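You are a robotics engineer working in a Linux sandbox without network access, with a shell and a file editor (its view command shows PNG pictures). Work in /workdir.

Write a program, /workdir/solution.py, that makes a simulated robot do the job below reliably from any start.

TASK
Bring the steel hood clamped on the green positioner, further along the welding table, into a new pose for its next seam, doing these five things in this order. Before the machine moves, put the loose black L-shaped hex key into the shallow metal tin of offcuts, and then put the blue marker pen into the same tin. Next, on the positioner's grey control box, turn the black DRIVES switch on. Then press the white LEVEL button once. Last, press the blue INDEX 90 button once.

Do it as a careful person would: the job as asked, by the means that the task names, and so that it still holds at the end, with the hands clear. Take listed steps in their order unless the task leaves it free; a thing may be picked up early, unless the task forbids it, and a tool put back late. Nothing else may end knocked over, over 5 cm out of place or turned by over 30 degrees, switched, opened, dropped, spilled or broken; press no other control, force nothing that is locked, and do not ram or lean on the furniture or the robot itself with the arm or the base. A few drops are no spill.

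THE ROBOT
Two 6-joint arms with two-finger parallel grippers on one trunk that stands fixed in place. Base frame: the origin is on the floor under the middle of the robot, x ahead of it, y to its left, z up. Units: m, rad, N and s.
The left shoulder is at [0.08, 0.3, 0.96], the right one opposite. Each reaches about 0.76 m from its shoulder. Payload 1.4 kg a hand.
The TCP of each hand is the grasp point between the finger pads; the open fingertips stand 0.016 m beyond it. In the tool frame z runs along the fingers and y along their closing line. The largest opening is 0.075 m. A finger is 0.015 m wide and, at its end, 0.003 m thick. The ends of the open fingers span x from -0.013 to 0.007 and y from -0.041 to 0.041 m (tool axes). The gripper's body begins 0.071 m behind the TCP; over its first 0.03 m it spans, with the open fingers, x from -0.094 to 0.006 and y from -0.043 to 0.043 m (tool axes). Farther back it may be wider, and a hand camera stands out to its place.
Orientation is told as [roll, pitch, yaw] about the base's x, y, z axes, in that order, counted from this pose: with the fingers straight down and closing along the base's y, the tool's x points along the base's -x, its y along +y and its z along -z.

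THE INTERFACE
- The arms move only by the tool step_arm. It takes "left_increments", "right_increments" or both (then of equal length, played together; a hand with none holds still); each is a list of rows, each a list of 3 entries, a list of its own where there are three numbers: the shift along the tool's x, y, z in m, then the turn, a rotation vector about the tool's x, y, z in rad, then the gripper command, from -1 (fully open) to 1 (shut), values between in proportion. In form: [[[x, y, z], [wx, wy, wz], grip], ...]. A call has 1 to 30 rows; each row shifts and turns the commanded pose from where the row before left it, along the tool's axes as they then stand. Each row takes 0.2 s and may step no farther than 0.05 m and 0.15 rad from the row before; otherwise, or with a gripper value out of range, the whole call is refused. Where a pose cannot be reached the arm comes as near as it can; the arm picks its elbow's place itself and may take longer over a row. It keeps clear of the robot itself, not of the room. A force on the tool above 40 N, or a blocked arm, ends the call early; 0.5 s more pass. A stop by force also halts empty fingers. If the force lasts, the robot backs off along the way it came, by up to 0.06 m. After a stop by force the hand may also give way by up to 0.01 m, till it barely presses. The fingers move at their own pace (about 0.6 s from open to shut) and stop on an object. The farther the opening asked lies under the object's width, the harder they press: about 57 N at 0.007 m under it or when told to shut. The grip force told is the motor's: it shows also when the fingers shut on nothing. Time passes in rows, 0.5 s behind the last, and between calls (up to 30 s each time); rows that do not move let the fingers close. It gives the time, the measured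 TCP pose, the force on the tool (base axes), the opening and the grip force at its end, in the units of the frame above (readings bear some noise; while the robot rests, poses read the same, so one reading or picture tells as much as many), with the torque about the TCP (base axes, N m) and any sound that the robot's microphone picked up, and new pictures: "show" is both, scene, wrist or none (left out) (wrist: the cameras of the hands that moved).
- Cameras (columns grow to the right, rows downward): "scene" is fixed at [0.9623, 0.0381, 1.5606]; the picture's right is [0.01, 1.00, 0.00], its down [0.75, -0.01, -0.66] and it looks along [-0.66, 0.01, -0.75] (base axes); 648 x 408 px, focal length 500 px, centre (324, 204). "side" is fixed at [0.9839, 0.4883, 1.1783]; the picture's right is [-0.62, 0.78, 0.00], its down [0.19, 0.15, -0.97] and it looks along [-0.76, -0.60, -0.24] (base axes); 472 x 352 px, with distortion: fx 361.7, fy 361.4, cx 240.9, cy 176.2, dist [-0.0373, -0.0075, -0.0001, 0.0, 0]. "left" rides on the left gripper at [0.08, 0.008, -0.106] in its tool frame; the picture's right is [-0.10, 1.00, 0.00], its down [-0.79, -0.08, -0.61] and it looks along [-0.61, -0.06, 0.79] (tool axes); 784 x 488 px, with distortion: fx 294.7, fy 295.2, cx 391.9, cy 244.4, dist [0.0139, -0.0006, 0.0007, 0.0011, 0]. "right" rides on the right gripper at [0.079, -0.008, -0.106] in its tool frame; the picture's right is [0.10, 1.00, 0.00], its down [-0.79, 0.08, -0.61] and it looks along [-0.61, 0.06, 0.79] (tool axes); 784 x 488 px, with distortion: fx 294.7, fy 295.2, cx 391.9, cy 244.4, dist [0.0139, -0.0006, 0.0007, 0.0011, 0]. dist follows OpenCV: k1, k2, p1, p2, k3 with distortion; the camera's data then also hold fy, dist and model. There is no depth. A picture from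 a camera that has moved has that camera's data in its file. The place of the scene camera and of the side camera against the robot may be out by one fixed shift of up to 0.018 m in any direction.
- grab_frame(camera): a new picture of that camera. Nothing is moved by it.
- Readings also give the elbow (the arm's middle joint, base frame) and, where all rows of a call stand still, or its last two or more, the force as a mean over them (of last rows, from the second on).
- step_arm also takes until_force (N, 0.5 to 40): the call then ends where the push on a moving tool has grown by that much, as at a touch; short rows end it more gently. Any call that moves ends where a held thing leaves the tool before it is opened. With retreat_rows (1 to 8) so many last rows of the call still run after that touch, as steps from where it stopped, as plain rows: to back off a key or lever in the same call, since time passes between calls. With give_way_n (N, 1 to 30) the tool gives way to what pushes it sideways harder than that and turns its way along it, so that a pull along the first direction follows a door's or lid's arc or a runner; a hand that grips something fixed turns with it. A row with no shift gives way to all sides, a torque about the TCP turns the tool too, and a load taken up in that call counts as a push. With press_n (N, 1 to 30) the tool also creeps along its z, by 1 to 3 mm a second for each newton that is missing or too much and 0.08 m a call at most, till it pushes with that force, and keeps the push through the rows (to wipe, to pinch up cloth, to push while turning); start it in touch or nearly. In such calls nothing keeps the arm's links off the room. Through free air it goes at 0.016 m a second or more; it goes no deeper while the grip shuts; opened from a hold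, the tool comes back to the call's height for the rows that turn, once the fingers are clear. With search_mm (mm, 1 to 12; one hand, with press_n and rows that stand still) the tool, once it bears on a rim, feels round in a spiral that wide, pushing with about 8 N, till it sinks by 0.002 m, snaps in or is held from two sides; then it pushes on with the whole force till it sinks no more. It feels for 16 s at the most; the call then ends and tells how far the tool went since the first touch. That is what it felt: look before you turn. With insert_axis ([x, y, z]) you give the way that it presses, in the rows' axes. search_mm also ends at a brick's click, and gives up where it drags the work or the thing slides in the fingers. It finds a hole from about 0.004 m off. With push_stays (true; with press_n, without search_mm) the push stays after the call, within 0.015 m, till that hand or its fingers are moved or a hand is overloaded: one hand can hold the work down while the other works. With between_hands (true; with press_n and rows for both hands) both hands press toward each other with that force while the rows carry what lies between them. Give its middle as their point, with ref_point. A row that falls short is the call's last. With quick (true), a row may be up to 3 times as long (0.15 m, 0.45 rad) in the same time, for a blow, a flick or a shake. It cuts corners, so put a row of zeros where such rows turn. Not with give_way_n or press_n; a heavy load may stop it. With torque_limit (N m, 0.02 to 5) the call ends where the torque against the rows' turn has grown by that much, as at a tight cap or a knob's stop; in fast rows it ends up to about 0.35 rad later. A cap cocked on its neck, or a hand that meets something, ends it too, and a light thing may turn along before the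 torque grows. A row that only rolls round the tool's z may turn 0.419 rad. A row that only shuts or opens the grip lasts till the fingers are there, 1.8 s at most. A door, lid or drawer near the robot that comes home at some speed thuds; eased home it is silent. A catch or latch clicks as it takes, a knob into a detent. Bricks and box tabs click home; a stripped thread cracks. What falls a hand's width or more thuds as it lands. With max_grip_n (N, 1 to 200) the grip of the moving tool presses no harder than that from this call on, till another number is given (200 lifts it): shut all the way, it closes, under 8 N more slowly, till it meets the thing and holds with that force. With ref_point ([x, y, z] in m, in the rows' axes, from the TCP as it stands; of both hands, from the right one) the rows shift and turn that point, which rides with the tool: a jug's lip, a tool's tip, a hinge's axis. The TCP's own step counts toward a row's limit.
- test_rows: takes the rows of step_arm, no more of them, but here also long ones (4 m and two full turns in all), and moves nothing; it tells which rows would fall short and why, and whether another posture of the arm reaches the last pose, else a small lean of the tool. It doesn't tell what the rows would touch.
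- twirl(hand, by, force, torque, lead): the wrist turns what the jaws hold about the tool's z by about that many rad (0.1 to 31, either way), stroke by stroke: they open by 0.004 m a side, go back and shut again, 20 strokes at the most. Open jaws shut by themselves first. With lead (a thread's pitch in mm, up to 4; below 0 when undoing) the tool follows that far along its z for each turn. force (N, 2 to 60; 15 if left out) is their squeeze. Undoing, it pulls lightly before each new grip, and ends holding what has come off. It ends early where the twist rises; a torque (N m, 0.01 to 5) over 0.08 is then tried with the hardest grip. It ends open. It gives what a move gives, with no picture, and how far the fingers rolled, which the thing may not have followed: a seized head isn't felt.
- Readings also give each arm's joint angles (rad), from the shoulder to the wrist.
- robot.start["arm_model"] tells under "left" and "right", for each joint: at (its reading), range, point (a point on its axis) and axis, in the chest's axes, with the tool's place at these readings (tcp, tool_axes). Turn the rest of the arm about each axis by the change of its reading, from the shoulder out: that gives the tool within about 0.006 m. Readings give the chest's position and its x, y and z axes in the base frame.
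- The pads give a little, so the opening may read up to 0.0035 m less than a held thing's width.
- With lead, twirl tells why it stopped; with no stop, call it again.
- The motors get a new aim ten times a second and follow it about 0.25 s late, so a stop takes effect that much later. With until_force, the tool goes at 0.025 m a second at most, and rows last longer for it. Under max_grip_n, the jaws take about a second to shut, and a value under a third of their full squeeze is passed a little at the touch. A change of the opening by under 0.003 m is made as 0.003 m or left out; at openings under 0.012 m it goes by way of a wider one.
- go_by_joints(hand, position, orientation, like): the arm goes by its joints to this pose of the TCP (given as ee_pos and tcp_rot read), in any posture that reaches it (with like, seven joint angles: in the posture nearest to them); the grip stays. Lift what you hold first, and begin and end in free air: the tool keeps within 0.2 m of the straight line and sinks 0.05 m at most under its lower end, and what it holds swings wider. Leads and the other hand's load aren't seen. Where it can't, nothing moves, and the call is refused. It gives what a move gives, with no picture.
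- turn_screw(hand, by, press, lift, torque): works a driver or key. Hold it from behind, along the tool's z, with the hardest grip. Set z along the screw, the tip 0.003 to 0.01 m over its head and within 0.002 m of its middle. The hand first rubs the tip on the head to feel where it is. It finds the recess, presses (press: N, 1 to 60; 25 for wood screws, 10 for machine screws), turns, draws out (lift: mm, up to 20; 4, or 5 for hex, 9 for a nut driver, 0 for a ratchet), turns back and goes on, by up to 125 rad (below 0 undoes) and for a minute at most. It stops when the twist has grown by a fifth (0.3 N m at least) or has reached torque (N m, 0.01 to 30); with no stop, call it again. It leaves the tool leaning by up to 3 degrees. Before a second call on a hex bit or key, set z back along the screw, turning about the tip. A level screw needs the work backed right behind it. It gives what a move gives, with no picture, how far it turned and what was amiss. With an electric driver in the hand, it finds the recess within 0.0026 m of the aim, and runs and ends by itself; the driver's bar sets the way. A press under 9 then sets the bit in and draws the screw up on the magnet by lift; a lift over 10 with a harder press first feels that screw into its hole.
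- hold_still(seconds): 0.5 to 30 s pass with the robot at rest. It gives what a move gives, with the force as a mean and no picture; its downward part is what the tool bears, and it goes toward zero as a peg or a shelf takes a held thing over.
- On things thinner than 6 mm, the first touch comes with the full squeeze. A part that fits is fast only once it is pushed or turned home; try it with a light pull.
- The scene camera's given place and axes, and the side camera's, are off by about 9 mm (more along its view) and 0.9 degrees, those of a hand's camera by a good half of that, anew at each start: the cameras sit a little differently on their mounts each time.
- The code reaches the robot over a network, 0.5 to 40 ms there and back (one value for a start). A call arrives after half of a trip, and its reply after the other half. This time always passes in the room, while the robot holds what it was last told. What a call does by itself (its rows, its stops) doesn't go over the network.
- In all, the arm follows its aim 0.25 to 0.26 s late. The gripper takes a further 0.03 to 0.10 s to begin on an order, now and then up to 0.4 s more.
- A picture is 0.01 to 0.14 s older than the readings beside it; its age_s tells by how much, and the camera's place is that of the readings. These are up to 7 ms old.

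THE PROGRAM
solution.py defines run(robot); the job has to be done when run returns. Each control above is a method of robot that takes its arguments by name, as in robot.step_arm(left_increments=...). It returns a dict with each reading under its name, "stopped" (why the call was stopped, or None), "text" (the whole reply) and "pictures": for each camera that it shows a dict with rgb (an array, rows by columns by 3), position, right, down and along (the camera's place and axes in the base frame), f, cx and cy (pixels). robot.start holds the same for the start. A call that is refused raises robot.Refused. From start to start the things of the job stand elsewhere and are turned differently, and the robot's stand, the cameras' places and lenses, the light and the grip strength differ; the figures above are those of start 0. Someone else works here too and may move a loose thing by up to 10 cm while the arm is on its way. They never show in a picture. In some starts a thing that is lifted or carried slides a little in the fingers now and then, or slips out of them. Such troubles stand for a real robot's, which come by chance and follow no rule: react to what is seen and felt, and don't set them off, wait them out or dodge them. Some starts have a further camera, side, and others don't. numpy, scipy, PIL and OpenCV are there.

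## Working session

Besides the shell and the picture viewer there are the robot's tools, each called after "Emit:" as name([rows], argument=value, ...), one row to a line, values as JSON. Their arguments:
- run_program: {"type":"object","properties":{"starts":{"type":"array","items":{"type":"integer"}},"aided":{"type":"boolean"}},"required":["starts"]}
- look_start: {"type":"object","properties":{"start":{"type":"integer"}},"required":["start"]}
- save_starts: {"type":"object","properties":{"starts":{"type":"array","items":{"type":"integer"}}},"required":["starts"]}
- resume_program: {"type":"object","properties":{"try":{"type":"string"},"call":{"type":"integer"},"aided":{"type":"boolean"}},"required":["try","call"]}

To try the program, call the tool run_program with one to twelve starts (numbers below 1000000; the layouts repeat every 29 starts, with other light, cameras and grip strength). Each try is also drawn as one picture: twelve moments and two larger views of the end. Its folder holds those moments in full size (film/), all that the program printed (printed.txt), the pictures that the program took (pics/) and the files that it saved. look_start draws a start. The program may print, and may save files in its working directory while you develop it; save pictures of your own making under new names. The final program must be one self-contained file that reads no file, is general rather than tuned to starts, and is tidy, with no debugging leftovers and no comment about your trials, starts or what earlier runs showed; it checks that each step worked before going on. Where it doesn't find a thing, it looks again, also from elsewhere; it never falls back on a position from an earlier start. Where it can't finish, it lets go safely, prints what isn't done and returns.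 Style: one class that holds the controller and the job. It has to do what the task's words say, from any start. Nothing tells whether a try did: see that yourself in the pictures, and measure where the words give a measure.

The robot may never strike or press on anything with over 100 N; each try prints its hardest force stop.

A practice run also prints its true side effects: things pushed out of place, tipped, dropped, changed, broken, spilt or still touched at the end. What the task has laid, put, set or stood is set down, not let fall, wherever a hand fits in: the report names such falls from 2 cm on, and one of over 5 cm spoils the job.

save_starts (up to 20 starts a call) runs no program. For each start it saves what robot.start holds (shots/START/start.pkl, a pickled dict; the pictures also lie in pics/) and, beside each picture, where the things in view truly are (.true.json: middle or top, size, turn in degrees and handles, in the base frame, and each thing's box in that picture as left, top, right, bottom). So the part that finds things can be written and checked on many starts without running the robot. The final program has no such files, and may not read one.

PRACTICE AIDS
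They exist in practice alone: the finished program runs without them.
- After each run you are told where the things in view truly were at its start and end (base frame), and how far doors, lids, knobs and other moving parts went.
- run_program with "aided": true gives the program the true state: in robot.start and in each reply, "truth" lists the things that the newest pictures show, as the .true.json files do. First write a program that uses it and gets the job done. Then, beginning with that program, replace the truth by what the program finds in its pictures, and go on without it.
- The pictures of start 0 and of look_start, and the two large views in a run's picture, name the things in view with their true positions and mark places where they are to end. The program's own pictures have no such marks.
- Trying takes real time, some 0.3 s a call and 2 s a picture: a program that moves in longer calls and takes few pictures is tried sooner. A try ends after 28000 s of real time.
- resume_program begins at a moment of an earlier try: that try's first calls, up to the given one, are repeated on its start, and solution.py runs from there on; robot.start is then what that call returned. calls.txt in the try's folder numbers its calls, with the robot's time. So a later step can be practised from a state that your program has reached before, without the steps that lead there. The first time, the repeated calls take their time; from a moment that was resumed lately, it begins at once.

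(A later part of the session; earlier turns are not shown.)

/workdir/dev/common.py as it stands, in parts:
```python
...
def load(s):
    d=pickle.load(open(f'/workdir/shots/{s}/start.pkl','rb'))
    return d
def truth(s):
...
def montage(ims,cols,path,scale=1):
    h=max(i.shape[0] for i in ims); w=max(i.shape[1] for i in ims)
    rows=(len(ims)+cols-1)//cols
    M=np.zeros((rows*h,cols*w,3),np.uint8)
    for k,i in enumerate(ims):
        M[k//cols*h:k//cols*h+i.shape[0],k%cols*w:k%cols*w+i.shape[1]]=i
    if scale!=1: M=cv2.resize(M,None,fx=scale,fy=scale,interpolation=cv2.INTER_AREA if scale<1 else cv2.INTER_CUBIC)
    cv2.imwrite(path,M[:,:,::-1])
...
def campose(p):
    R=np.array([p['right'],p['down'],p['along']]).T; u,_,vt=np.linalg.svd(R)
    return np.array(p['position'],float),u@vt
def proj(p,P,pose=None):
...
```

View /workdir/dev/z.png

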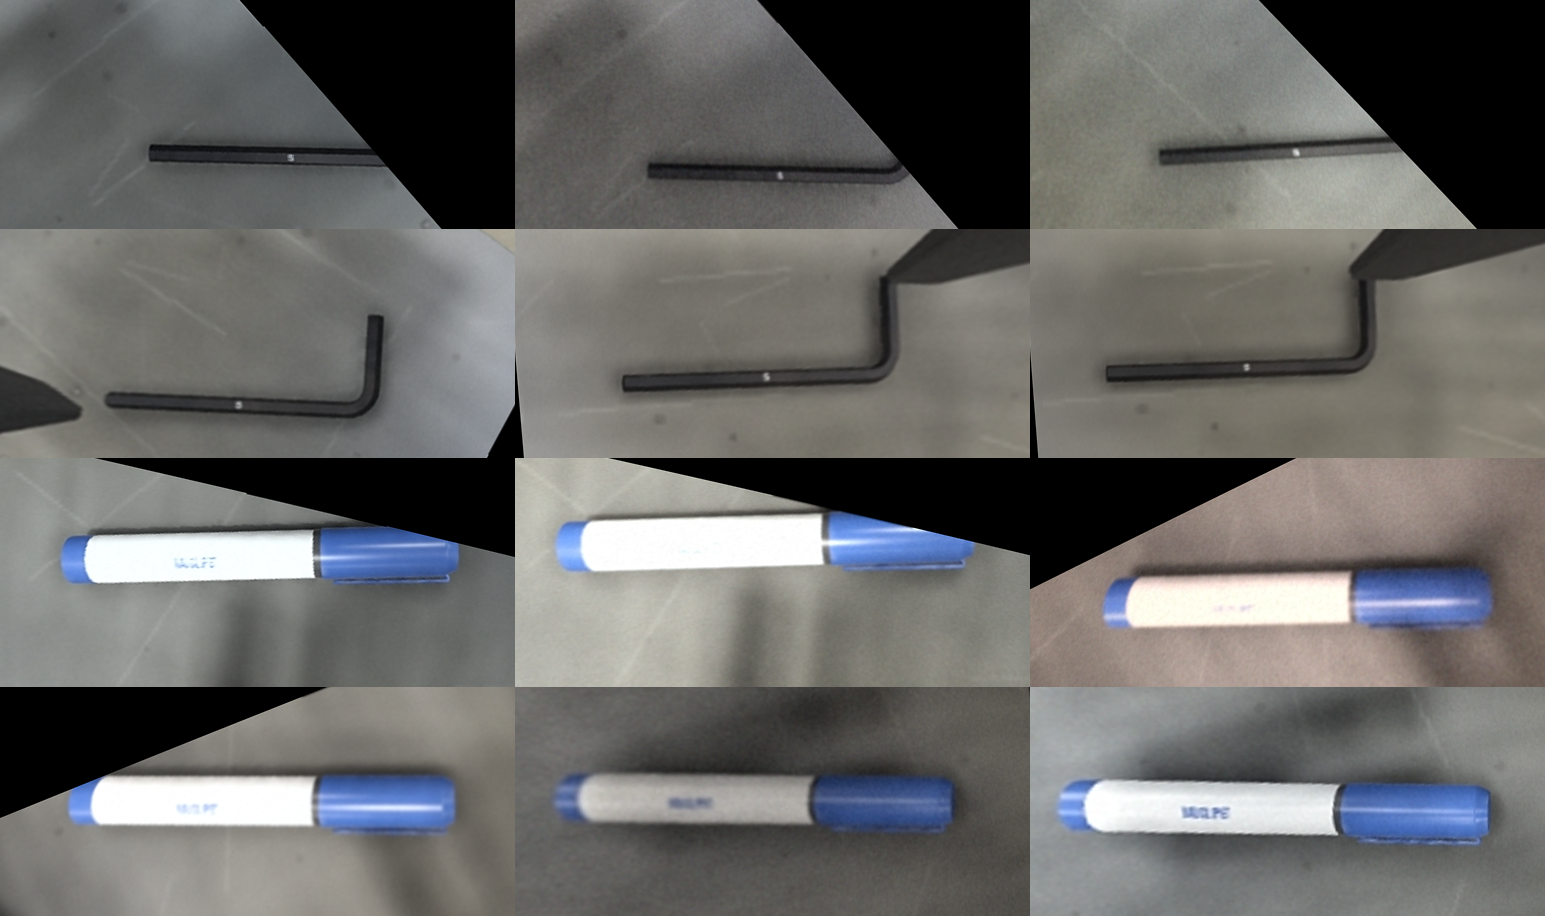

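```bash
mkdir -p /workdir/dev/src; cd /workdir/dev/src; cat > a_geometry.py <<'E'
"""Puts the hex key and the marker into the offcut tin, then switches on, levels and indexes the positioner.

The arms are soft, and their readings are off by millimetres and degrees. One Kalman filter therefore holds the
joint offsets, the camera mounts and the places of the things. It is updated by fitting each thing's outline to the
edges in a picture. Moves are planned in that corrected frame and closed on the readings.
"""
from itertools import product
from types import SimpleNamespace as Record

import cv2
import numpy as np
from numpy.linalg import inv, norm
from scipy.spatial.transform import Rotation

X, Y, Z = np.eye(3)
SIDES = ('left', 'right')

# ---------------------------------------------------------------------------------------------------- frames


def unit(vector):
    return vector / (norm(vector, axis=-1, keepdims=True) + 1e-12)


def turn(vector):
    """Rotation matrix of a rotation vector."""
    return cv2.Rodrigues(np.asarray(vector, float))[0]


def turn_vector(rotation):
    return Rotation.from_matrix(rotation).as_rotvec()


def frame(position=(0, 0, 0), rotation=np.eye(3)):
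    pose = np.eye(4)
    pose[:3, :3], pose[:3, 3] = rotation, position
    return pose


def nudged(pose, change):
    """The pose shifted by change[:3] and turned about its own origin by change[3:], in its parent's axes."""
    return frame(pose[:3, 3] + change[:3], turn(change[3:]) @ pose[:3, :3])


def raised(poses, height):
    poses = poses.copy()
    poses[..., 2, 3] += height
    return poses


def carried(poses, points):
    """Points given in a frame (or in each of several), in that frame's parent."""
    return points @ np.swapaxes(poses[..., :3, :3], -1, -2) + poses[..., None, :3, 3]


# ---------------------------------------------------------------------------------------------------- the arms

HINGES = np.array([Z, Y, Y, Y, Z, X])
TOOL_ON_FLANGE = np.array([-Z, Y, X]).T
FINGERS_DOWN = np.diag([-1.0, 1.0, -1.0])
FRICTION_LAG = np.array([0.003, 0.012, 0.005, 0.002, 0.003, 0.005])
WIDEST = 0.075
TIP = 0.016


def make_arm(side, start):
    """Link lengths and joint ranges from the robot's own arm model."""
    model, joints = start['arm_model'][side], [0, 1, 3, 4, 5, 6]
    points = np.array(model['point'])[joints] + start['chest position']
    axes = unit(np.array(model['axis'])[joints])
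    tool = frame(np.add(model['tcp'], start['chest position']), np.array(model['tool_axes']).T)
    wrist = points[5] + axes[5] * ((points[4] - points[5]) @ axes[5])
    base = np.r_[points[0, :2], points[1, 2]]
    links = norm(np.diff([base, *points[1:4], wrist], axis=0), axis=1)
    arm = Record(side=side, base=base, links=np.r_[links, 0, 0], wrist=(wrist - tool[:3, 3]) @ tool[:3, :3],
                 opening=WIDEST, sense=np.ones(6), lead=np.array([-FRICTION_LAG, FRICTION_LAG]))
    angles = joints_for(arm, tool)
    signs = np.sign((axes * np.array([Z, Y, Y, Y, X, -Z])).sum(1))
    travel = np.array(model['range'])[joints] - np.array(model['at'])[joints, None]
    arm.limits = np.sort(angles[:, None] + signs[:, None] * travel)
    return arm


def tool_pose(arm, joints):
    position, rotation = arm.base, np.eye(3)
    for hinge, angle, link in zip(HINGES, joints, arm.links):
        rotation = rotation @ turn(hinge * angle)
        position = position + link * rotation[:, 0]
    rotation = rotation @ TOOL_ON_FLANGE
    return frame(position - rotation @ arm.wrist, rotation)


def joints_for(arm, poses):
    """Joint angles for one tool pose or many; beyond reach the elbow comes out straight."""
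    offset, upper, fore, last = arm.links[:4]
    tool_x, tool_y, tool_z = (poses[..., :3, axis] for axis in range(3))
    wrist = poses[..., :3, 3] + poses[..., :3, :3] @ arm.wrist - arm.base
    azimuth = np.arctan2(wrist[..., 1], wrist[..., 0])
    cos, sin = np.cos(azimuth), np.sin(azimuth)
    dip = np.arctan2(-tool_z[..., 2], tool_z[..., 0] * cos + tool_z[..., 1] * sin)
    swing = np.arcsin(np.clip(tool_z[..., 1] * cos - tool_z[..., 0] * sin, -1, 1))
    up = np.stack([np.sin(dip) * cos, np.sin(dip) * sin, np.cos(dip)], -1)
    roll = np.arctan2((tool_y * up).sum(-1), -(tool_x * up).sum(-1))
    out = norm(wrist[..., :2], axis=-1) - offset - last * np.cos(dip)
    rise = wrist[..., 2] + last * np.sin(dip)
    elbow = np.arccos(np.clip((out ** 2 + rise ** 2 - upper ** 2 - fore ** 2) / (2 * upper * fore), -1, 1))
    shoulder = -np.arctan2(rise, out) - np.arctan2(fore * np.sin(elbow), upper + fore * np.cos(elbow))
    return np.stack([azimuth, shoulder, elbow, dip - shoulder - elbow, swing, roll], -1)


def joint_room(arm, poses):
    """Radians to spare before the nearest joint limit, counting a nearly straight elbow as one."""
    joints = joints_for(arm, poses)
    room = np.minimum(joints - arm.limits[:, 0], arm.limits[:, 1] - joints).min(-1)
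    return np.minimum(room, joints[..., 2] - 0.3)


def attitude(azimuth, tilt, roll):
    """Fingers tilted from straight down toward an azimuth, and rolled about themselves."""
    return turn(azimuth * Z) @ turn(-tilt * Y) @ turn(roll * Z) @ FINGERS_DOWN


def hand_parts(opening):
    """Points over the two fingers, the gripper's body and the camera, in the tool frame."""
    depths = np.array([0, 0.005, 0.01, 0.016, 0.023, 0.03, 0.038, 0.046, 0.055, 0.065, 0.075])
    thickness = np.interp(depths, [0, 0.02, 0.04, 0.055], [0.003, 0.007, 0.016, 0.028])
    flare = np.interp(depths, [0, 0.01, 0.035, 0.06], [-0.006, -0.015, -0.034, -0.058])
    finger = np.array([[x, opening / 2 + y, TIP - depth] for depth, thick, back in zip(depths, thickness, flare)
                       for x, y in [(0.006, 0), (0.006, thick), (back / 2, 0.8 * thick), (back, 0.003), (back, 0)]])
    body = np.array([[x, y, min(z, -0.071) if x < -0.06 else z] for x, y, z in
                     product(np.linspace(-0.094, 0.008, 6), np.linspace(-0.05, 0.05, 6), (-0.058, -0.1))])
    camera = np.array(list(product((0.06, 0.08, 0.1), (-0.028, 0, 0.028), (-0.088, -0.13))))
    return finger, finger * [1, -1, 1], body, camera


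E
cat > b_vision.py <<'E'
# ---------------------------------------------------------------------------------------------------- outlines
# An outline is a table of edge samples as seen from an eye point: position, tangent, colour channel, part number.
# The channel rises toward tangent x line of sight, which is to the left of the tangent when seen from above.

GREY, BLUE = 0, 1
TABLE = 0.80
KEY_AXIS = np.array([[-0.0475, -0.0155, 0], [0.036, -0.0155, 0], [0.0424, -0.0129, 0], [0.045, -0.0065, 0],
                     [0.045, 0.018, 0]])
KEY_RADIUS = 0.0027
MARKER_HALF, MARKER_RADIUS = 0.0675, 0.0087
TIN_HALF = np.array([0.0687, 0.0487])
LEVEL_BUTTON, INDEX_BUTTON = np.array([-0.08, 0.009, 0.013]), np.array([-0.08, -0.084, 0.013])
KNOB_TOP = 0.026


def stroke(points, channel, part):
    middles = (points[1:] + points[:-1]) / 2
    return np.c_[middles, unit(np.diff(points, axis=0)), np.tile([channel, part], (len(middles), 1))]


def rod(eye, start, end, radius, channel, part, count):
    """Both flanks of a round rod: a bright one, or a dark one if the radius is negative."""
    axis = np.linspace(start, end, count + 1)
    across = radius * unit(np.cross(axis[-1] - axis[0], axis[0] - eye))
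    return np.r_[stroke(axis - across, channel, part), stroke((axis + across)[::-1], channel, part + 1)]


def band(eye, centre, outward, radius, channel, part, is_end=False):
    """Where a bright (or dark) stretch of a rod stops: its near arc, or the far arc of an end that faces the eye."""
    across = unit(np.cross(outward, centre - eye))
    near = np.cross(outward, across) * (-1 if is_end and outward @ (eye - centre) > 0 else 1)
    angles = np.linspace(-0.8, 0.8, 7)[:, None] * np.sign(radius)
    return stroke(centre + abs(radius) * (np.cos(angles) * near + np.sin(angles) * across), channel, part)


def circle(centre, radius, count):
    angles = np.linspace(0, 2 * np.pi, count + 1)[:, None]
    return centre + radius * (np.cos(angles) * X + np.sin(angles) * Y)


def dark_oblong(x0, x1, y0, y1, parts, count):
    corners = np.array([[x0, y0, 0], [x0, y1, 0], [x1, y1, 0], [x1, y0, 0], [x0, y0, 0]])
    return np.vstack([stroke(np.linspace(a, b, count + 3)[1:-1], GREY, part)
                      for a, b, part in zip(corners, corners[1:], parts)])


def key_outline(eye):
    ends = [band(eye, KEY_AXIS[0], -X, -0.002, GREY, 4, True), band(eye, KEY_AXIS[4], Y, -0.002, GREY, 5, True)]
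    pieces = [rod(eye, a, b, -KEY_RADIUS, GREY, part, count)
              for a, b, part, count in zip(KEY_AXIS, KEY_AXIS[1:], (0, 2, 2, 2), (22, 2, 2, 12))]
    return np.vstack(pieces + ends)


def marker_outline(eye):
    return np.vstack([rod(eye, 0.024 * X, 0.063 * X, MARKER_RADIUS, BLUE, 0, 12),
                      rod(eye, -0.054 * X, 0.016 * X, 0.0084, GREY, 2, 14),
                      rod(eye, -0.066 * X, -0.059 * X, 0.0079, BLUE, 4, 3),
                      band(eye, -MARKER_HALF * X, -X, 0.0075, BLUE, 4, True),
                      band(eye, -0.0575 * X, X, 0.0083, BLUE, 5),
                      band(eye, -0.0575 * X, -X, 0.0083, GREY, 5),
                      band(eye, 0.019 * X, X, 0.0084, GREY, 6),
                      band(eye, 0.0215 * X, -X, MARKER_RADIUS, BLUE, 6),
                      band(eye, MARKER_HALF * X, X, 0.0075, BLUE, 7, True)])


def tin_outline(eye):
    corners = np.array([[1, 1], [-1, 1], [-1, -1], [1, -1], [1, 1]]) * TIN_HALF @ np.eye(2, 3)
    return np.vstack([rod(eye, a + 0.008 * unit(b - a), b - 0.008 * unit(b - a), 0.0012, GREY, 2 * side, 16)
                      for side, (a, b) in enumerate(zip(corners, corners[1:]))])


def panel_outline(eye):
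    """The control box's plate, display, stop ring and coloured buttons, about the foot of the switch."""
    def button(y):
        points = circle(np.array([-0.08, y, 0.011]), 0.0106, 20)
        points[(points - [-0.08, y, 0])[:, :2] @ (eye[:2] - [-0.08, y]) > 0, 2] = 0.008
        return points
    return np.vstack([dark_oblong(-0.1256, 0.0529, -0.2424, 0.0355, (0, 1, 2, 3), 30),
                      dark_oblong(-0.0137, 0.0246, -0.15, -0.0515, (4, 4, 4, 4), 8),
                      stroke(circle(np.array([0.0071, -0.2009, 0.0007]), 0.0321, 30)[::-1], BLUE, 5),
                      stroke(button(INDEX_BUTTON[1]), BLUE, 6), stroke(button(-0.221)[::-1], BLUE, 7),
                      stroke(button(LEVEL_BUTTON[1]), GREY, 8)])


def fingers_outline(eye):
    """The edges of the wide open fingers in the tool frame."""
    outer = np.c_[np.full(5, 0.0055), [0.0033, 0.0052, 0.0067, 0.0114, 0.0178], [0.012, 0.002, -0.008, -0.021, -0.036]]
    inner = np.c_[[-0.0328, -0.0231, -0.0163, -0.0079], np.zeros(4), [-0.021, -0.006, 0.004, 0.013]]
    tip = np.c_[np.full(2, 0.0045), [0, 0.0012], np.full(2, 0.0167)]
    strokes = []
    for finger, sign in enumerate((1, -1)):
        for part, line in enumerate((inner, tip, outer)):
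            for a, b in zip(line, line[1:]):
                points = (np.linspace(a, b, 6) + WIDEST / 2 * Y) * [1, sign, 1]
                strokes.append(stroke(points[::sign], GREY, 3 * finger + part))
    return np.vstack(strokes)


def attitudes(yaws, rolls=(0,)):
    return [turn(yaw * Z) @ turn(roll * X) for yaw, roll in product(np.radians(yaws), np.radians(rolls))]


# level: height of the outline's origin; pitch: grid of the coarse search; match: share of edges that must be found.
THINGS = {
    'panel': Record(outline=panel_outline, level=0.862, pitch=0.004, match=0.6, attitudes=attitudes(range(-12, 13, 3))),
    'tin': Record(outline=tin_outline, level=0.8445, pitch=0.002, match=0.55, attitudes=attitudes(range(0, 180, 3))),
    'key': Record(outline=key_outline, level=0.8025, pitch=0.002, match=0.6,
                  attitudes=attitudes(range(0, 360, 6), (0, 180))),
    'marker': Record(outline=marker_outline, level=0.809, pitch=0.003, match=0.55,
                     attitudes=attitudes(range(0, 360, 6))),
    'fingers': Record(outline=fingers_outline, match=0.6),
}

# ---------------------------------------------------------------------------------------------------- pictures


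def make_view(camera, picture):
    rgb = cv2.GaussianBlur(picture['rgb'].astype(np.float32), (0, 0), 0.7)
    rgb *= np.median(rgb.mean(2, keepdims=True) / (rgb + 1), axis=(0, 1))
    grey = rgb.mean(2)
    rotation = Rotation.from_matrix(np.array([picture['right'], picture['down'], picture['along']]).T).as_matrix()
    return Record(camera=camera, rgb=rgb, given=frame(picture['position'], rotation), arm=None,
                  channels=np.dstack([grey, rgb[..., 2] - rgb[..., 0]]), brightness=cv2.blur(grey, (11, 11)) + 15,
                  focal=np.array([picture['f'], picture.get('fy', picture['f'])]),
                  centre=np.array([picture['cx'], picture['cy']]), distortion=picture.get('dist', np.zeros(5)),
                  clear=np.pad(np.ones(np.subtract(grey.shape, 6), np.float32), 3))


def pixels(view, points):
    """Picture coordinates of points in the camera's frame; those far off its axis land outside the picture."""
    k1, k2, p1, p2, _ = view.distortion
    x, y = np.clip(points[..., :2] / np.maximum(points[..., 2:], 1e-3), -1.6, 1.6).reshape(-1, 2).T
    square = x * x + y * y
    scale = 1 + k1 * square + k2 * square ** 2 + 2 * (p1 * y + p2 * x)
    bent = np.stack([x * scale + p2 * square, y * scale + p1 * square], -1)
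    return (bent * view.focal + view.centre).reshape(points.shape[:-1] + (2,))


def sample(image, places):
    places = np.ascontiguousarray(places, np.float32)
    return cv2.remap(image, places.reshape(len(places), -1, 2), None, cv2.INTER_LINEAR).reshape(
        places.shape[:-1] + image.shape[2:])


def hide(view, points):
    """Marks what lies behind a convex body (points in the camera's frame) as unseen."""
    hull = cv2.convexHull(pixels(view, points[points[:, 2] > 0.01]).round().astype(np.int32))
    cv2.fillConvexPoly(view.clear, hull, 0)
    cv2.polylines(view.clear, [hull], True, 0, 5)


def trace_edges(view, relative, edges, reach, masked):
    """Looks across each edge sample, up to reach pixels either way, for the step that it stands for."""
    points = carried(relative, edges[:, :3])
    expected = pixels(view, points)
    along = unit(pixels(view, points + 1e-4 * edges[:, 3:6] @ relative[:3, :3].T) - expected)
    normals = along[:, ::-1] * [1, -1]
    offsets = np.arange(-reach - 1, reach + 1.1, 0.5)
    rows = np.arange(len(edges))
    profiles = sample(view.channels, expected[:, None] + offsets[:, None] * normals[:, None])
    profiles = profiles[rows, :, edges[:, 6].astype(int)] / (sample(view.brightness, expected)[:, None] + 1)
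    rise, offsets = profiles[:, 2:] - profiles[:, :-2], offsets[1:-1]
    best = np.clip((rise * np.exp(-0.5 * (offsets / reach) ** 2)).argmax(1), 1, len(offsets) - 2)
    before, peak, after = (rise[rows, best + step] for step in (-1, 0, 1))
    shift = offsets[best] + np.clip(0.25 * (before - after) / np.minimum(before - 2 * peak + after, -1e-6), -0.5, 0.5)
    hits = expected + shift[:, None] * normals
    seen = (sample(view.clear, expected) > 0.99) | (not masked)
    found = seen & (peak > 0.045) & (peak >= np.maximum(before, after))
    return Record(hits=hits, normals=normals, seen=seen, shift=shift,
                  found=found & ((sample(view.clear, hits) > 0.99) | (not masked)))


def propose(view, camera_pose, thing, area, level, count):
    """Likely poses of a thing lying at a level within an area (x0, x1, y0, y1), by matching edge directions."""
    edges = thing.outline(10 * Z)
    half = int(norm(edges[:, :2], axis=1).max() / thing.pitch) + 2
    corner = np.array([area[0], area[2]])
    size = np.array([area[1] - area[0], area[3] - area[2]]) // thing.pitch + 2 * half + 1
    grid = corner + (np.mgrid[:2 * size[0], :2 * size[1]].transpose(1, 2, 0) / 2 - 0.25 - half) * thing.pitch
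    places = pixels(view, carried(inv(camera_pose), np.dstack([grid, np.full(grid.shape[:2], level)])))
    channels, clear, brightness = (cv2.resize(sample(image, places), None, fx=0.5, fy=0.5, interpolation=cv2.INTER_AREA)
                                   for image in (view.channels, view.clear, view.brightness))
    slopes = np.stack(np.gradient(cv2.GaussianBlur(channels, (0, 0), 0.6), axis=(0, 1)), -1)
    slopes /= norm(slopes, axis=-1, keepdims=True) + 0.04 * brightness[..., None, None] + 1e-3
    used = int(edges[:, 6].max()) + 1
    field = slopes[:, :, :used].reshape(*clear.shape, -1) * (cv2.erode(clear, np.ones((3, 3))) > 0.99)[..., None]
    best = which = None
    for number, rotation in enumerate(thing.attitudes):
        edges = thing.outline(10 * Z @ rotation)
        cells = (edges[:, :3] @ rotation.T)[:, :2] / thing.pitch + half
        rising = np.cross(edges[:, 3:6] @ rotation.T, -Z)[:, :2]
        kernel = np.zeros((2 * half + 1, 2 * half + 1, used, 2), np.float32)
        for step in product((0, 1), (0, 1)):
            cell = cells.astype(int) + step
            np.add.at(kernel, (*cell.T, edges[:, 6].astype(int)), rising * (1 - abs(cells - cell)).prod(1)[:, None])
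        score = cv2.matchTemplate(field, kernel.reshape(*kernel.shape[:2], -1), cv2.TM_CCORR) / len(edges)
        best, which = (score, np.zeros(score.shape, int)) if best is None else (np.maximum(best, score), which)
        which[score >= best] = number
    peaks = np.argwhere((best >= cv2.dilate(best, np.ones((11, 11)))) & (best > 0.08))
    peaks = peaks[np.argsort(-best[tuple(peaks.T)])[:count]]
    return [frame([*(corner + peak * thing.pitch), level], thing.attitudes[which[tuple(peak)]]) for peak in peaks]


# ---------------------------------------------------------------------------------------------------- the belief
# The state holds six joint offsets and a camera mount error for each arm, a pose error for each fixed camera and a
# pose change for each thing. A thing's pose is relative to the base, or to the tool while a hand holds it.

SIZES = {'left': 12, 'right': 12, 'scene': 6, 'side': 6, **dict.fromkeys(THINGS, 6)}
SLOTS = {name: np.arange(end - size, end) for (name, size), end in zip(SIZES.items(), np.cumsum(list(SIZES.values())))}
ARM_DOUBT = [0.03] * 6 + [0.005] * 3 + [0.008] * 3
FIXED_CAMERA_DOUBT = [0.012] * 3 + [0.015] * 3
POSTURE_DOUBT = 0.0025
LYING_DOUBT = [0.03, 0.03, 0.0005, 0.003, 0.003, 0.15]
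TUMBLED_DOUBT = [0.02, 0.02, 0.008, 0.15, 0.15, 0.15]
HELD_DOUBT = [0.012, 0.001, 0.005, 0.03, 0.2, 0.03]
MOUNTS = {'left': (0.0795, 0.0078, -0.106), 'right': (0.0795, -0.0078, -0.106)}
WIDE_SEARCH, NEAR_SEARCH = (22, 16, 11, 8, 5, 3, 2, 2), (5, 4, 3, 2, 2)


def first_belief():
    doubts = ARM_DOUBT * 2 + FIXED_CAMERA_DOUBT * 2 + LYING_DOUBT * len(THINGS)
    return Record(mean=np.zeros(len(doubts)), spread=np.diag(np.square(doubts)), poses={}, held=set())


def supposing(belief, name, pose, doubt, held=False):
    """A copy of the belief in which a thing is put at a pose, and all that was known of it is forgotten."""
    slot, mean, spread = SLOTS[name], belief.mean.copy(), belief.spread.copy()
    mean[slot] = spread[slot] = spread[:, slot] = 0
    spread[slot, slot] = np.square(doubt)
    return Record(mean=mean, spread=spread, poses={**belief.poses, name: pose},
                  held=belief.held | {name} if held else belief.held - {name})


def thing_pose(belief, name, state=None):
    return nudged(belief.poses[name], (belief.mean if state is None else state)[SLOTS[name]])


def camera_pose(view, state, in_tool=False):
    errors = state[SLOTS[view.camera]]
    mount = nudged(view.given, errors[-6:])
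    return mount if in_tool or view.arm is None else tool_pose(view.arm, view.joints + errors[:6]) @ mount


def fit_outline(belief, view, name, reaches):
    """Iterated Kalman update from one thing's edges. Gives the new belief and how well the outline matched."""
    used = np.r_[SLOTS[view.camera], SLOTS[name]]
    prior = belief.spread[np.ix_(used, used)]
    stiffness, change, masked = inv(prior), np.zeros(len(used)), name != 'fingers'

    def relative(change):
        state = belief.mean.copy()
        state[used] += change
        return inv(camera_pose(view, state, name in belief.held)) @ thing_pose(belief, name, state)

    for reach in reaches:
        edges = THINGS[name].outline(inv(relative(change))[:3, 3])
        trace = trace_edges(view, relative(change), edges, reach, masked)
        if trace.found.sum() < 12:
            return belief, Record(seen=trace.seen.mean(), match=0, strain=0)
        poses = np.array([relative(change + step) for step in 1e-5 * np.eye(len(used) + 1, len(used), -1)])
        misses = ((pixels(view, carried(poses, edges[:, :3])) - trace.hits) * trace.normals).sum(-1)[:, trace.found]
        miss, slope, step = misses[0], (misses[1:] - misses[0]).T / 1e-5, np.zeros(len(used))
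        for _ in range(4):
            weights = 1 / (1 + ((miss + slope @ step) / (0.15 + reach / 4)) ** 2) / max(1.2, reach / 3) ** 2
            information = stiffness + slope.T @ (weights[:, None] * slope)
            step = -np.linalg.solve(information, slope.T @ (weights * miss) + stiffness @ change)
        change = change + step
    trace = trace_edges(view, relative(change), edges, 3, masked)
    good, parts = trace.found & (abs(trace.shift) < 1.1), edges[:, 7].astype(int)
    counts = np.bincount(parts, trace.seen)
    shares = np.sort(np.bincount(parts, good)[counts >= 4] / counts[counts >= 4])
    match = (good.sum() / max(counts.sum(), 1) + shares[:len(shares) // 3 + 1].mean()) / 2 if len(shares) else 0
    gain = belief.spread[:, used] @ stiffness
    spread = belief.spread - gain @ (prior - inv(information)) @ gain.T
    fitted = Record(mean=belief.mean + gain @ change, spread=(spread + spread.T) / 2, poses=belief.poses,
                    held=belief.held)
    return fitted, Record(seen=trace.seen.mean(), match=match, strain=np.sqrt(change @ stiffness @ change))


def hand_view(belief, arm, picture):
    """A hand camera's picture, with the hand itself masked out."""
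    view = make_view(arm.side, picture)
    view.arm, view.joints = arm, arm.joints
    view.given = frame(MOUNTS[arm.side], (inv(tool_pose(arm, arm.joints)) @ view.given)[:3, :3])
    to_camera = inv(camera_pose(view, belief.mean, in_tool=True))
    left, right, body, _ = hand_parts(arm.width)
    for part in (left[:30], left[25:], right[:30], right[25:], body):
        hide(view, carried(to_camera, part))
    return view


E
cd ..; cat > tv.py <<'E'
import sys,time
exec(open('/workdir/dev/src/a_geometry.py').read()+open('/workdir/dev/src/b_vision.py').read())
from common import load,truth,montage,getlog
np.set_printoptions(precision=4,suppress=True,linewidth=170)
def read(arm,o):
    T=frame(o[arm.side+'_ee_pos'],Rotation.from_euler('xyz',o[arm.side+'_tcp_rot']).as_matrix()@FINGERS_DOWN)
    arm.joints=joints_for(arm,T); arm.width=o[arm.side+'_width']; return T
def draw(view,belief,names,scale=1,mask=True):
    im=np.clip(view.rgb,0,255).astype(np.uint8).copy()
    if mask: im[view.clear<0.5]=im[view.clear<0.5]*[1,.75,.75]
    im=cv2.resize(im,None,fx=scale,fy=scale,interpolation=cv2.INTER_CUBIC)
    for name in names:
        rel=inv(camera_pose(view,belief.mean,name in belief.held))@thing_pose(belief,name); E=THINGS[name].outline(inv(rel)[:3,3]); t=trace_edges(view,rel,E,3,name!='fingers')
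        for u,s,g in zip(pixels(view,carried(rel,E[:,:3])),t.seen,t.found&(abs(t.shift)<1.1)):
            cv2.circle(im,tuple(((u+.5)*scale).astype(int).tolist()),1 if scale>1 else 0,(0,255,0) if g else (255,0,0) if s else (0,0,255),-1)
    return im
TN={'panel':'drives switch','tin':'offcut tin','key':'hex key','marker':'marker pen'}
E
cat > t1.py <<'E'
from tv import *
S=[]
for s in range(40):
    d=load(s); b=first_belief()
    for h in SIDES:
        arm=make_arm(h,d); T=read(arm,d)
        if s==0: print(arm.links,arm.wrist,arm.limits.T,abs(tool_pose(arm,arm.joints)-T).max(),arm.joints)
        v=hand_view(b,arm,d['pictures'][h])
        b2,q=fit_outline(supposing(b,'fingers',frame(),[1e-4]*6,True),v,'fingers',WIDE_SEARCH)
        S.append(np.r_[b2.mean[SLOTS[h]][6:]*1e3,q.match,q.strain])
        if s==1 and h=='left': montage([draw(hand_view(b2,arm,d['pictures'][h]),b2,['fingers'],2)],1,'z.png')
S=np.array(S); print(S.mean(0),S.std(0),S.min(0),S.max(0),sep='\n'); print(np.sort(S[:,6])[:10])
E
python t1.py
```

```text
[0.02   0.264  0.2523 0.074  0.     0.    ] [-0.0439  0.     -0.1663] [[-3.0194 -3.1069 -0.2049 -1.2959 -1.5359 -2.0594]
 [ 2.5832  0.4884  2.8146  1.7759  1.5358  2.0596]] 1.5959455978986625e-16 [ 0.0038 -1.1069  1.389   1.2837  0.009   0.0038]
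[0.02   0.264  0.2523 0.074  0.     0.    ] [-0.044   0.0001 -0.1663] [[-2.5829 -3.1068 -0.2052 -1.2958 -1.5358 -2.0594]
 [ 3.0196  0.4886  2.8142  1.776   1.536   2.0596]] 1.2537407220843976e-16 [-0.0053 -1.1032  1.3889  1.2851  0.003  -0.0033]
[-0.9666  0.1052  0.0353 -0.513   0.4907 -0.1705  0.8968  1.5571]
[4.2247 3.2973 4.9889 3.8243 3.139  3.5491 0.0546 0.5885]
[-14.2044  -6.0771  -9.8189 -11.3685  -5.419   -9.3609   0.6965   0.5811]
[ 7.4085  8.1463 16.0576  7.6394  9.6727  8.2601  0.9708  3.6976]
[0.6965 0.7076 0.7583 0.809  0.8306 0.8333 0.8333 0.834  0.8347 0.8396]
```

```bash
cd /workdir/dev; python - <<'E'
p='src/b_vision.py'; s=open(p).read()
s=s.replace("np.full(5, 0.0055)","np.full(5, 0.0065)").replace("[-0.0328, -0.0231, -0.0163, -0.0079]","[-0.0318, -0.0221, -0.0153, -0.0069]").replace("np.full(2, 0.0045)","np.full(2, 0.0055)")
open(p,'w').write(s)
E
cat > t2.py <<'E'
from tv import *
cams=sys.argv[1].split(','); 
for s in range(int(sys.argv[2]),int(sys.argv[3])):
  d=load(s); T=truth(s)
  for cam in cams:
    b=first_belief(); v=make_view(cam,d['pictures'][cam]); line=f'{s:2d} {cam:5s}'; t0=time.time()
    for name in TN:
        th=THINGS[name]; area=(0.5,0.85,-0.25,0.3) if name=='panel' else (0.2,0.7,-0.42,0.45)
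        R=[]
        for c in propose(v,camera_pose(v,b.mean),th,area,th.level,4):
            b2,q=fit_outline(supposing(b,name,c,LYING_DOUBT),v,name,NEAR_SEARCH)
            e=np.linalg.norm(thing_pose(b2,name)[:2,3]-T[TN[name]]['centre'][:2]) if TN[name] in T else 9
            R.append((q.match,q.seen,e,b2))
        good=[r for r in R if r[2]<0.045]; bad=[r for r in R if r[2]>=0.045]
        g=max(good,key=lambda r:r[0]) if good else None; w=max(bad,key=lambda r:r[0]) if bad else None
        line+=f' | {name} '+('%.2f/%.1f %2.0f'%(g[0],g[1],g[2]*1e3) if g else '    --     ')+(' x%.2f/%.1f'%w[:2] if w else '          ')
    print(line,'%.1fs'%(time.time()-t0),flush=True)
E
export OMP_NUM_THREADS=1; (python t2.py scene 0 40 > o1.txt 2>&1 & python t2.py side 0 40 > o2.txt 2>&1; wait); cat o1.txt; head -30 o2.txt
```

```text
 0 scene | panel 0.64/0.8  9 x0.15/1.0 | tin 0.94/1.0 12 x0.32/1.0 | key 1.00/1.0 11 x0.86/1.0 | marker 0.79/1.0 10 x0.31/1.0 3.5s
 1 scene | panel 0.73/1.0 25 x0.21/1.0 | tin 0.85/1.0 26 x0.33/1.0 | key 0.97/1.0 28 x0.58/1.0 | marker 0.74/1.0 34 x0.33/1.0 3.4s
 2 scene | panel 0.87/0.4 13 x0.12/0.7 | tin 0.76/1.0 11 x0.44/1.0 | key 0.92/1.0 14 x0.37/1.0 | marker 0.86/1.0 27 x0.29/1.0 3.5s
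 3 scene | panel 0.77/1.0 24 x0.20/1.0 | tin 0.87/1.0 16 x0.26/1.0 | key 0.94/1.0 18 x0.41/1.0 | marker 0.29/1.0 10 x0.29/1.0 3.4s
 4 scene | panel 0.87/1.0 14 x0.17/1.0 | tin 0.76/1.0 15 x0.31/1.0 | key 0.91/1.0 11 x0.35/1.0 | marker 0.82/1.0 16 x0.20/1.0 3.3s
 5 scene | panel 0.70/1.0 15 x0.12/0.8 | tin     --      x0.36/1.0 | key     --      x0.35/1.0 | marker 0.68/1.0  6 x0.21/1.0 3.3s
 6 scene | panel 0.80/0.6 22 x0.24/0.4 | tin     --      x0.44/1.0 | key 0.56/1.0 26 x0.42/1.0 | marker 0.92/1.0 17 x0.28/1.0 3.3s
 7 scene | panel 0.80/1.0 21 x0.29/1.0 | tin 0.81/1.0 19 x0.27/1.0 | key 0.95/1.0 27 x0.42/1.0 | marker 0.79/1.0 18 x0.37/1.0 3.3s
 8 scene | panel 0.89/1.0 13 x0.26/0.9 | tin     --      x0.28/1.0 | key 0.97/1.0 23 x0.77/1.0 | marker 0.91/1.0 29 x0.26/1.0 3.1s
 9 scene | panel 0.86/1.0 19 x0.21/1.0 | tin     --      x0.36/1.0 | key     --      x0.66/1.0 | marker 0.60/1.0 14 x0.30/1.0 3.3s
10 scene | panel 0.75/0.5 19 x0.15/1.0 | tin 0.88/1.0 22 x0.38/0.8 | key 0.93/1.0 20 x0.23/1.0 | marker 0.89/1.0 34 x0.14/1.0 3.3s
11 scene | panel 0.77/0.8  9 x0.20/0.5 | tin 0.83/1.0 11 x0.42/1.0 | key 0.94/1.0 13 x0.38/1.0 | marker 0.85/1.0 18 x0.22/1.0 3.1s
12 scene | panel 0.95/0.4 19 x0.34/0.3 | tin 0.84/1.0 20 x0.45/0.9 | key 0.89/1.0 18 x0.57/1.0 | marker 0.86/1.0 22 x0.15/1.0 3.0s
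13 scene | panel 0.90/0.9  9 x0.19/0.8 | tin     --      x0.33/1.0 | key 0.99/1.0  7 x0.46/1.0 | marker 0.78/1.0 10 x0.20/1.0 3.0s
14 scene | panel 0.75/0.7 16 x0.23/0.5 | tin 0.87/1.0 16 x0.35/1.0 | key 0.96/1.0  6 x0.41/1.0 | marker 0.73/1.0 15 x0.15/1.0 3.1s
15 scene | panel 0.83/0.6  5 x0.22/0.5 | tin 0.71/1.0  9 x0.41/1.0 | key 0.95/1.0  3 x0.25/1.0 | marker 0.74/1.0 16 x0.18/1.0 3.0s
16 scene | panel 0.84/1.0  9 x0.17/1.0 | tin 0.63/1.0 12 x0.40/1.0 | key 0.90/1.0 20 x0.38/1.0 | marker 0.91/1.0 15 x0.34/1.0 3.0s
17 scene | panel 0.82/0.5 13 x0.10/1.0 | tin     --      x0.28/1.0 | key 0.88/1.0 15 x0.46/1.0 | marker 0.80/1.0 14 x0.31/1.0 3.1s
18 scene | panel 0.72/0.7 16 x0.26/0.5 | tin 0.72/1.0 22 x0.37/1.0 | key 0.93/1.0 20 x0.33/1.0 | marker 0.86/1.0 18 x0.14/1.0 3.1s
19 scene | panel 0.72/0.8 18 x0.14/1.0 | tin 0.83/1.0 21 x0.31/1.0 | key 0.94/1.0 21 x0.35/1.0 | marker 0.76/1.0 16 x0.28/1.0 3.1s
20 scene | panel 0.86/1.0 14 x0.19/1.0 | tin 0.93/1.0 14 x0.45/1.0 | key 0.59/1.0 23 x0.41/1.0 | marker 0.80/1.0 12 x0.10/1.0 3.1s
21 scene | panel 0.84/1.0 17 x0.16/1.0 | tin 0.74/1.0 19 x0.37/1.0 | key 0.99/1.0 21 x0.49/1.0 | marker 0.27/1.0 28 x0.26/1.0 3.0s
22 scene | panel 0.74/0.5  6 x0.10/1.0 | tin     --      x0.46/1.0 | key 0.97/1.0  5 x0.61/1.0 | marker 0.69/1.0 12 x0.19/1.0 3.2s
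23 scene | panel 0.80/0.9  6 x0.13/0.8 | tin 0.96/1.0 10 x0.38/1.0 | key 0.94/1.0  3 x0.54/1.0 | marker 0.85/1.0 10 x0.21/1.0 3.1s
24 scene | panel 0.80/0.6  8 x0.12/1.0 | tin 0.81/1.0  7 x0.35/1.0 | key     --      x0.42/1.0 | marker 0.85/1.0 16 x0.18/1.0 3.2s
25 scene | panel 0.83/1.0 17 x0.13/1.0 | tin     --      x0.26/1.0 | key 0.97/1.0 35 x0.46/1.0 | marker 0.80/1.0 42 x0.31/1.0 3.2s
26 scene | panel 0.84/1.0 28 x0.23/0.6 | tin 0.92/1.0 29 x0.31/1.0 | key 0.94/1.0 29 x0.39/1.0 | marker 0.49/1.0 29 x0.34/1.0 3.2s
27 scene | panel 0.79/0.8 16 x0.13/1.0 | tin 0.89/1.0 15 x0.44/1.0 | key 0.95/1.0 20 x0.39/1.0 | marker 0.82/1.0 24 x0.21/1.0 3.1s
28 scene | panel 0.91/1.0 14 x0.17/1.0 | tin 0.86/1.0 14 x0.34/1.0 | key 0.94/1.0 19 x0.58/1.0 | marker 0.89/1.0 20 x0.16/1.0 3.2s
29 scene | panel 0.71/1.0 22 x0.13/1.0 | tin     --      x0.37/1.0 | key 0.80/1.0 15 x0.51/1.0 | marker 0.52/1.0 14 x0.25/1.0 3.1s
30 scene | panel 0.93/0.5 16 x0.29/0.4 | tin 0.93/1.0 14 x0.51/1.0 | key 0.65/1.0 13 x0.56/1.0 | marker 0.88/1.0 15 x0.37/1.0 3.1s
31 scene | panel 0.77/0.9 12 x0.22/0.5 | tin 0.87/1.0 14 x0.32/1.0 | key 0.52/1.0 12 x0.35/1.0 | marker 0.69/1.0 12 x0.20/1.0 3.2s
32 scene | panel 0.71/0.8 20 x0.16/0.9 | tin 0.79/1.0 21 x0.28/1.0 | key 0.95/1.0 21 x0.31/1.0 | marker 0.44/1.0 27 x0.25/1.0 3.3s
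33 scene | panel 0.92/0.9 11 x0.25/0.5 | tin 0.96/1.0 12 x0.31/1.0 | key     --      x0.44/1.0 | marker 0.92/1.0 11 x0.36/1.0 3.1s
34 scene | panel 0.86/1.0 14 x0.21/1.0 | tin 0.57/1.0 20 x0.36/1.0 | key     --      x0.56/1.0 | marker 0.73/1.0 23 x0.35/1.0 3.1s
35 scene | panel 0.87/0.5 11 x0.08/1.0 | tin 0.95/1.0 11 x0.44/1.0 | key 0.54/1.0 14 x0.49/1.0 | marker 0.82/1.0  6 x0.24/1.0 3.1s
36 scene | panel 0.84/0.7 15 x0.19/0.6 | tin     --      x0.34/1.0 | key 0.97/1.0 18 x0.30/1.0 | marker 0.82/1.0 24 x0.29/1.0 3.0s
37 scene | panel 0.86/1.0 15 x0.06/0.9 | tin 0.89/1.0 16 x0.18/1.0 | key 0.97/1.0 18 x0.50/1.0 | marker 0.90/1.0 15 x0.34/1.0 3.1s
38 scene | panel 0.93/0.5  9 x0.05/1.0 | tin     --      x0.42/1.0 | key     --      x0.43/1.0 | marker 0.92/1.0  4 x0.19/1.0 2.9s
39 scene | panel 0.85/1.0  8 x0.09/0.9 | tin 0.94/1.0  6 x0.34/1.0 | key 0.88/1.0  7 x0.40/1.0 | marker 0.25/1.0  3 x0.29/1.0 3.2s
 0 side  | panel 0.82/1.0 15 x0.15/1.0 | tin     --      x0.36/1.0 | key 1.00/1.0 14 x0.44/1.0 | marker 0.86/1.0 12 x0.34/1.0 3.3s
 1 side  | panel 0.70/0.9  7 x0.08/1.0 | tin     --      x0.37/1.0 | key     --      x0.45/1.0 | marker 0.60/1.0 16 x0.21/1.0 3.4s
 2 side  | panel 0.74/1.0 15 x0.16/1.0 | tin     --      x0.24/1.0 | key 0.89/1.0 15 x0.40/1.0 | marker 0.74/1.0 12 x0.22/1.0 3.3s
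 3 side  | panel 0.78/1.0 15 x0.14/1.0 | tin 0.94/1.0 10 x0.30/1.0 | key 0.97/1.0 13 x0.45/1.0 | marker 0.60/1.0  3 x0.16/1.0 3.4s
 4 side  | panel 0.83/1.0 18 x0.23/1.0 | tin     --      x0.33/1.0 | key 0.95/1.0 30 x0.58/1.0 | marker 0.42/1.0 24 x0.15/1.0 3.3s
 5 side  | panel 0.69/0.6  9 x0.07/1.0 | tin     --      x0.38/1.0 | key     --      x0.44/1.0 | marker 0.85/1.0 23 x0.30/1.0 3.5s
 6 side  | panel 0.71/1.0  9 x0.19/1.0 | tin 0.84/1.0  9 x0.36/1.0 | key 0.57/1.0 11 x0.39/1.0 | marker 0.91/1.0 24 x0.40/1.0 3.2s
 7 side  | panel 0.86/1.0 12 x0.20/1.0 | tin     --      x0.36/1.0 | key 0.98/1.0 12 x0.63/1.0 | marker 0.93/1.0 13 x0.36/1.0 3.1s
 8 side  | panel 0.75/0.6  8 x0.09/1.0 | tin     --      x0.44/1.0 | key 0.90/1.0 14 x0.37/0.9 | marker 0.76/1.0  9 x0.13/0.9 3.1s
 9 side  | panel 0.56/1.0  3 x0.20/1.0 | tin 0.83/1.0 12 x0.33/1.0 | key 0.91/1.0 13 x0.74/1.0 | marker 0.76/1.0 21 x0.30/1.0 3.3s
10 side  | panel 0.69/1.0 11 x0.13/1.0 | tin     --      x0.30/1.0 | key 0.95/1.0 15 x0.63/1.0 | marker 0.79/1.0 20 x0.25/1.0 3.3s
11 side  | panel 0.54/1.0 18 x0.12/1.0 | tin     --      x0.34/1.0 | key 0.99/1.0 14 x0.57/1.0 | marker 0.73/1.0 16 x0.32/1.0 3.2s
12 side  | panel 0.73/1.0 15 x0.11/1.0 | tin     --      x0.42/1.0 | key 0.95/1.0 19 x0.54/1.0 | marker 0.55/1.0 12 x0.11/1.0 3.0s
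13 side  | panel 0.83/1.0 10 x0.13/0.8 | tin     --      x0.29/1.0 | key 0.91/1.0 11 x0.55/1.0 | marker 0.82/1.0  2 x0.21/1.0 3.0s
14 side  | panel 0.80/1.0  5 x0.13/1.0 | tin     --      x0.29/1.0 | key 0.95/1.0 18 x0.72/1.0 | marker 0.77/1.0  3 x0.32/1.0 3.0s
15 side  | panel 0.81/1.0  7 x0.22/0.9 | tin     --      x0.39/1.0 | key 0.95/1.0  5 x0.61/1.0 | marker 0.82/1.0  4 x0.14/1.0 3.0s
16 side  | panel 0.79/1.0 24 x0.19/1.0 | tin 0.30/1.0 24 x0.32/1.0 | key 0.95/1.0 26 x0.54/1.0 | marker 0.72/1.0 20 x0.23/1.0 3.0s
17 side  | panel 0.79/1.0 14 x0.26/1.0 | tin     --      x0.30/1.0 | key 0.91/1.0 21 x0.34/1.0 | marker 0.93/1.0 19 x0.25/1.0 3.1s
18 side  | panel 0.81/1.0  1 x0.26/1.0 | tin     --      x0.31/1.0 | key 0.93/1.0  9 x0.44/1.0 | marker 0.87/1.0  3 x0.33/1.0 3.1s
19 side  | panel 0.73/0.8  9 x0.12/1.0 | tin     --      x0.32/1.0 | key 0.94/1.0 11 x0.50/1.0 | marker 0.78/1.0 11 x0.16/0.9 3.1s
20 side  | panel 0.74/0.6  7 x0.10/1.0 | tin 0.84/1.0  5 x0.34/1.0 | key 0.71/1.0  4 x0.43/1.0 | marker 0.69/1.0 11 x0.40/1.0 3.2s
21 side  | panel 0.72/0.8 18 x0.11/0.9 | tin 0.75/1.0 14 x0.39/1.0 | key 0.90/1.0 18 x0.64/1.0 | marker 0.86/1.0 13 x0.33/1.0 3.1s
22 side  | panel 0.81/1.0 13 x0.20/1.0 | tin 0.90/1.0 17 x0.29/1.0 | key 0.88/1.0 16 x0.36/1.0 | marker 0.78/1.0 17 x0.36/1.0 3.1s
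23 side  | panel 0.93/1.0  9 x0.17/1.0 | tin 0.64/1.0 18 x0.21/1.0 | key 0.89/1.0 19 x0.51/1.0 | marker 0.46/1.0 20 x0.29/1.0 3.1s
24 side  | panel 0.68/0.9 12 x0.15/0.7 | tin 0.54/1.0 16 x0.29/1.0 | key 0.95/1.0 16 x0.61/1.0 | marker 0.62/1.0 26 x0.16/0.9 3.1s
25 side  | panel 0.78/0.6  7 x0.13/1.0 | tin     --      x0.44/1.0 | key 0.97/1.0  6 x0.45/1.0 | marker 0.87/1.0  7 x0.26/1.0 3.2s
26 side  | panel 0.70/0.8 14 x0.14/1.0 | tin 0.48/1.0 12 x0.40/1.0 | key 0.96/1.0 21 x0.58/1.0 | marker 0.62/1.0 15 x0.32/1.0 3.3s
27 side  | panel 0.83/1.0  8 x0.14/1.0 | tin 0.76/1.0  5 x0.32/1.0 | key     --      x0.74/1.0 | marker 0.53/1.0  4 x0.20/1.0 3.3s
28 side  | panel 0.76/1.0 22 x0.25/1.0 | tin     --      x0.31/1.0 | key 0.99/1.0 29 x0.66/1.0 | marker 0.74/1.0 25 x0.31/1.0 3.2s
29 side  | panel 0.36/1.0  5 x0.18/1.0 | tin     --      x0.23/1.0 | key 0.97/1.0 16 x0.55/1.0 | marker 0.72/1.0  0 x0.40/1.0 3.2s
```

```bash
cd /workdir/dev; cat > t3.py <<'E'
from tv import *
ims=[]
for cam,ss in (('scene',[0,5,6,8,9,13,17,22]),('side',[0,1,2,4,5,7,8,10])):
  for s in ss:
    d=load(s); T=truth(s); v=make_view(cam,d['pictures'][cam]); c=np.r_[T['offcut tin']['centre'][:2],0.8445]
    g=np.mgrid[-0.11:0.11:0.0006,-0.11:0.11:0.0006].transpose(1,2,0)
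    P=np.dstack([g,0*g[...,0]])+c
    uv=pixels(v,carried(inv(v.given),P)).astype(np.float32)
    ims.append(cv2.remap(d['pictures'][cam]['rgb'],uv,None,cv2.INTER_CUBIC))
montage(ims,4,'z.png')
E
python t3.py
```

```text
(no output)
```

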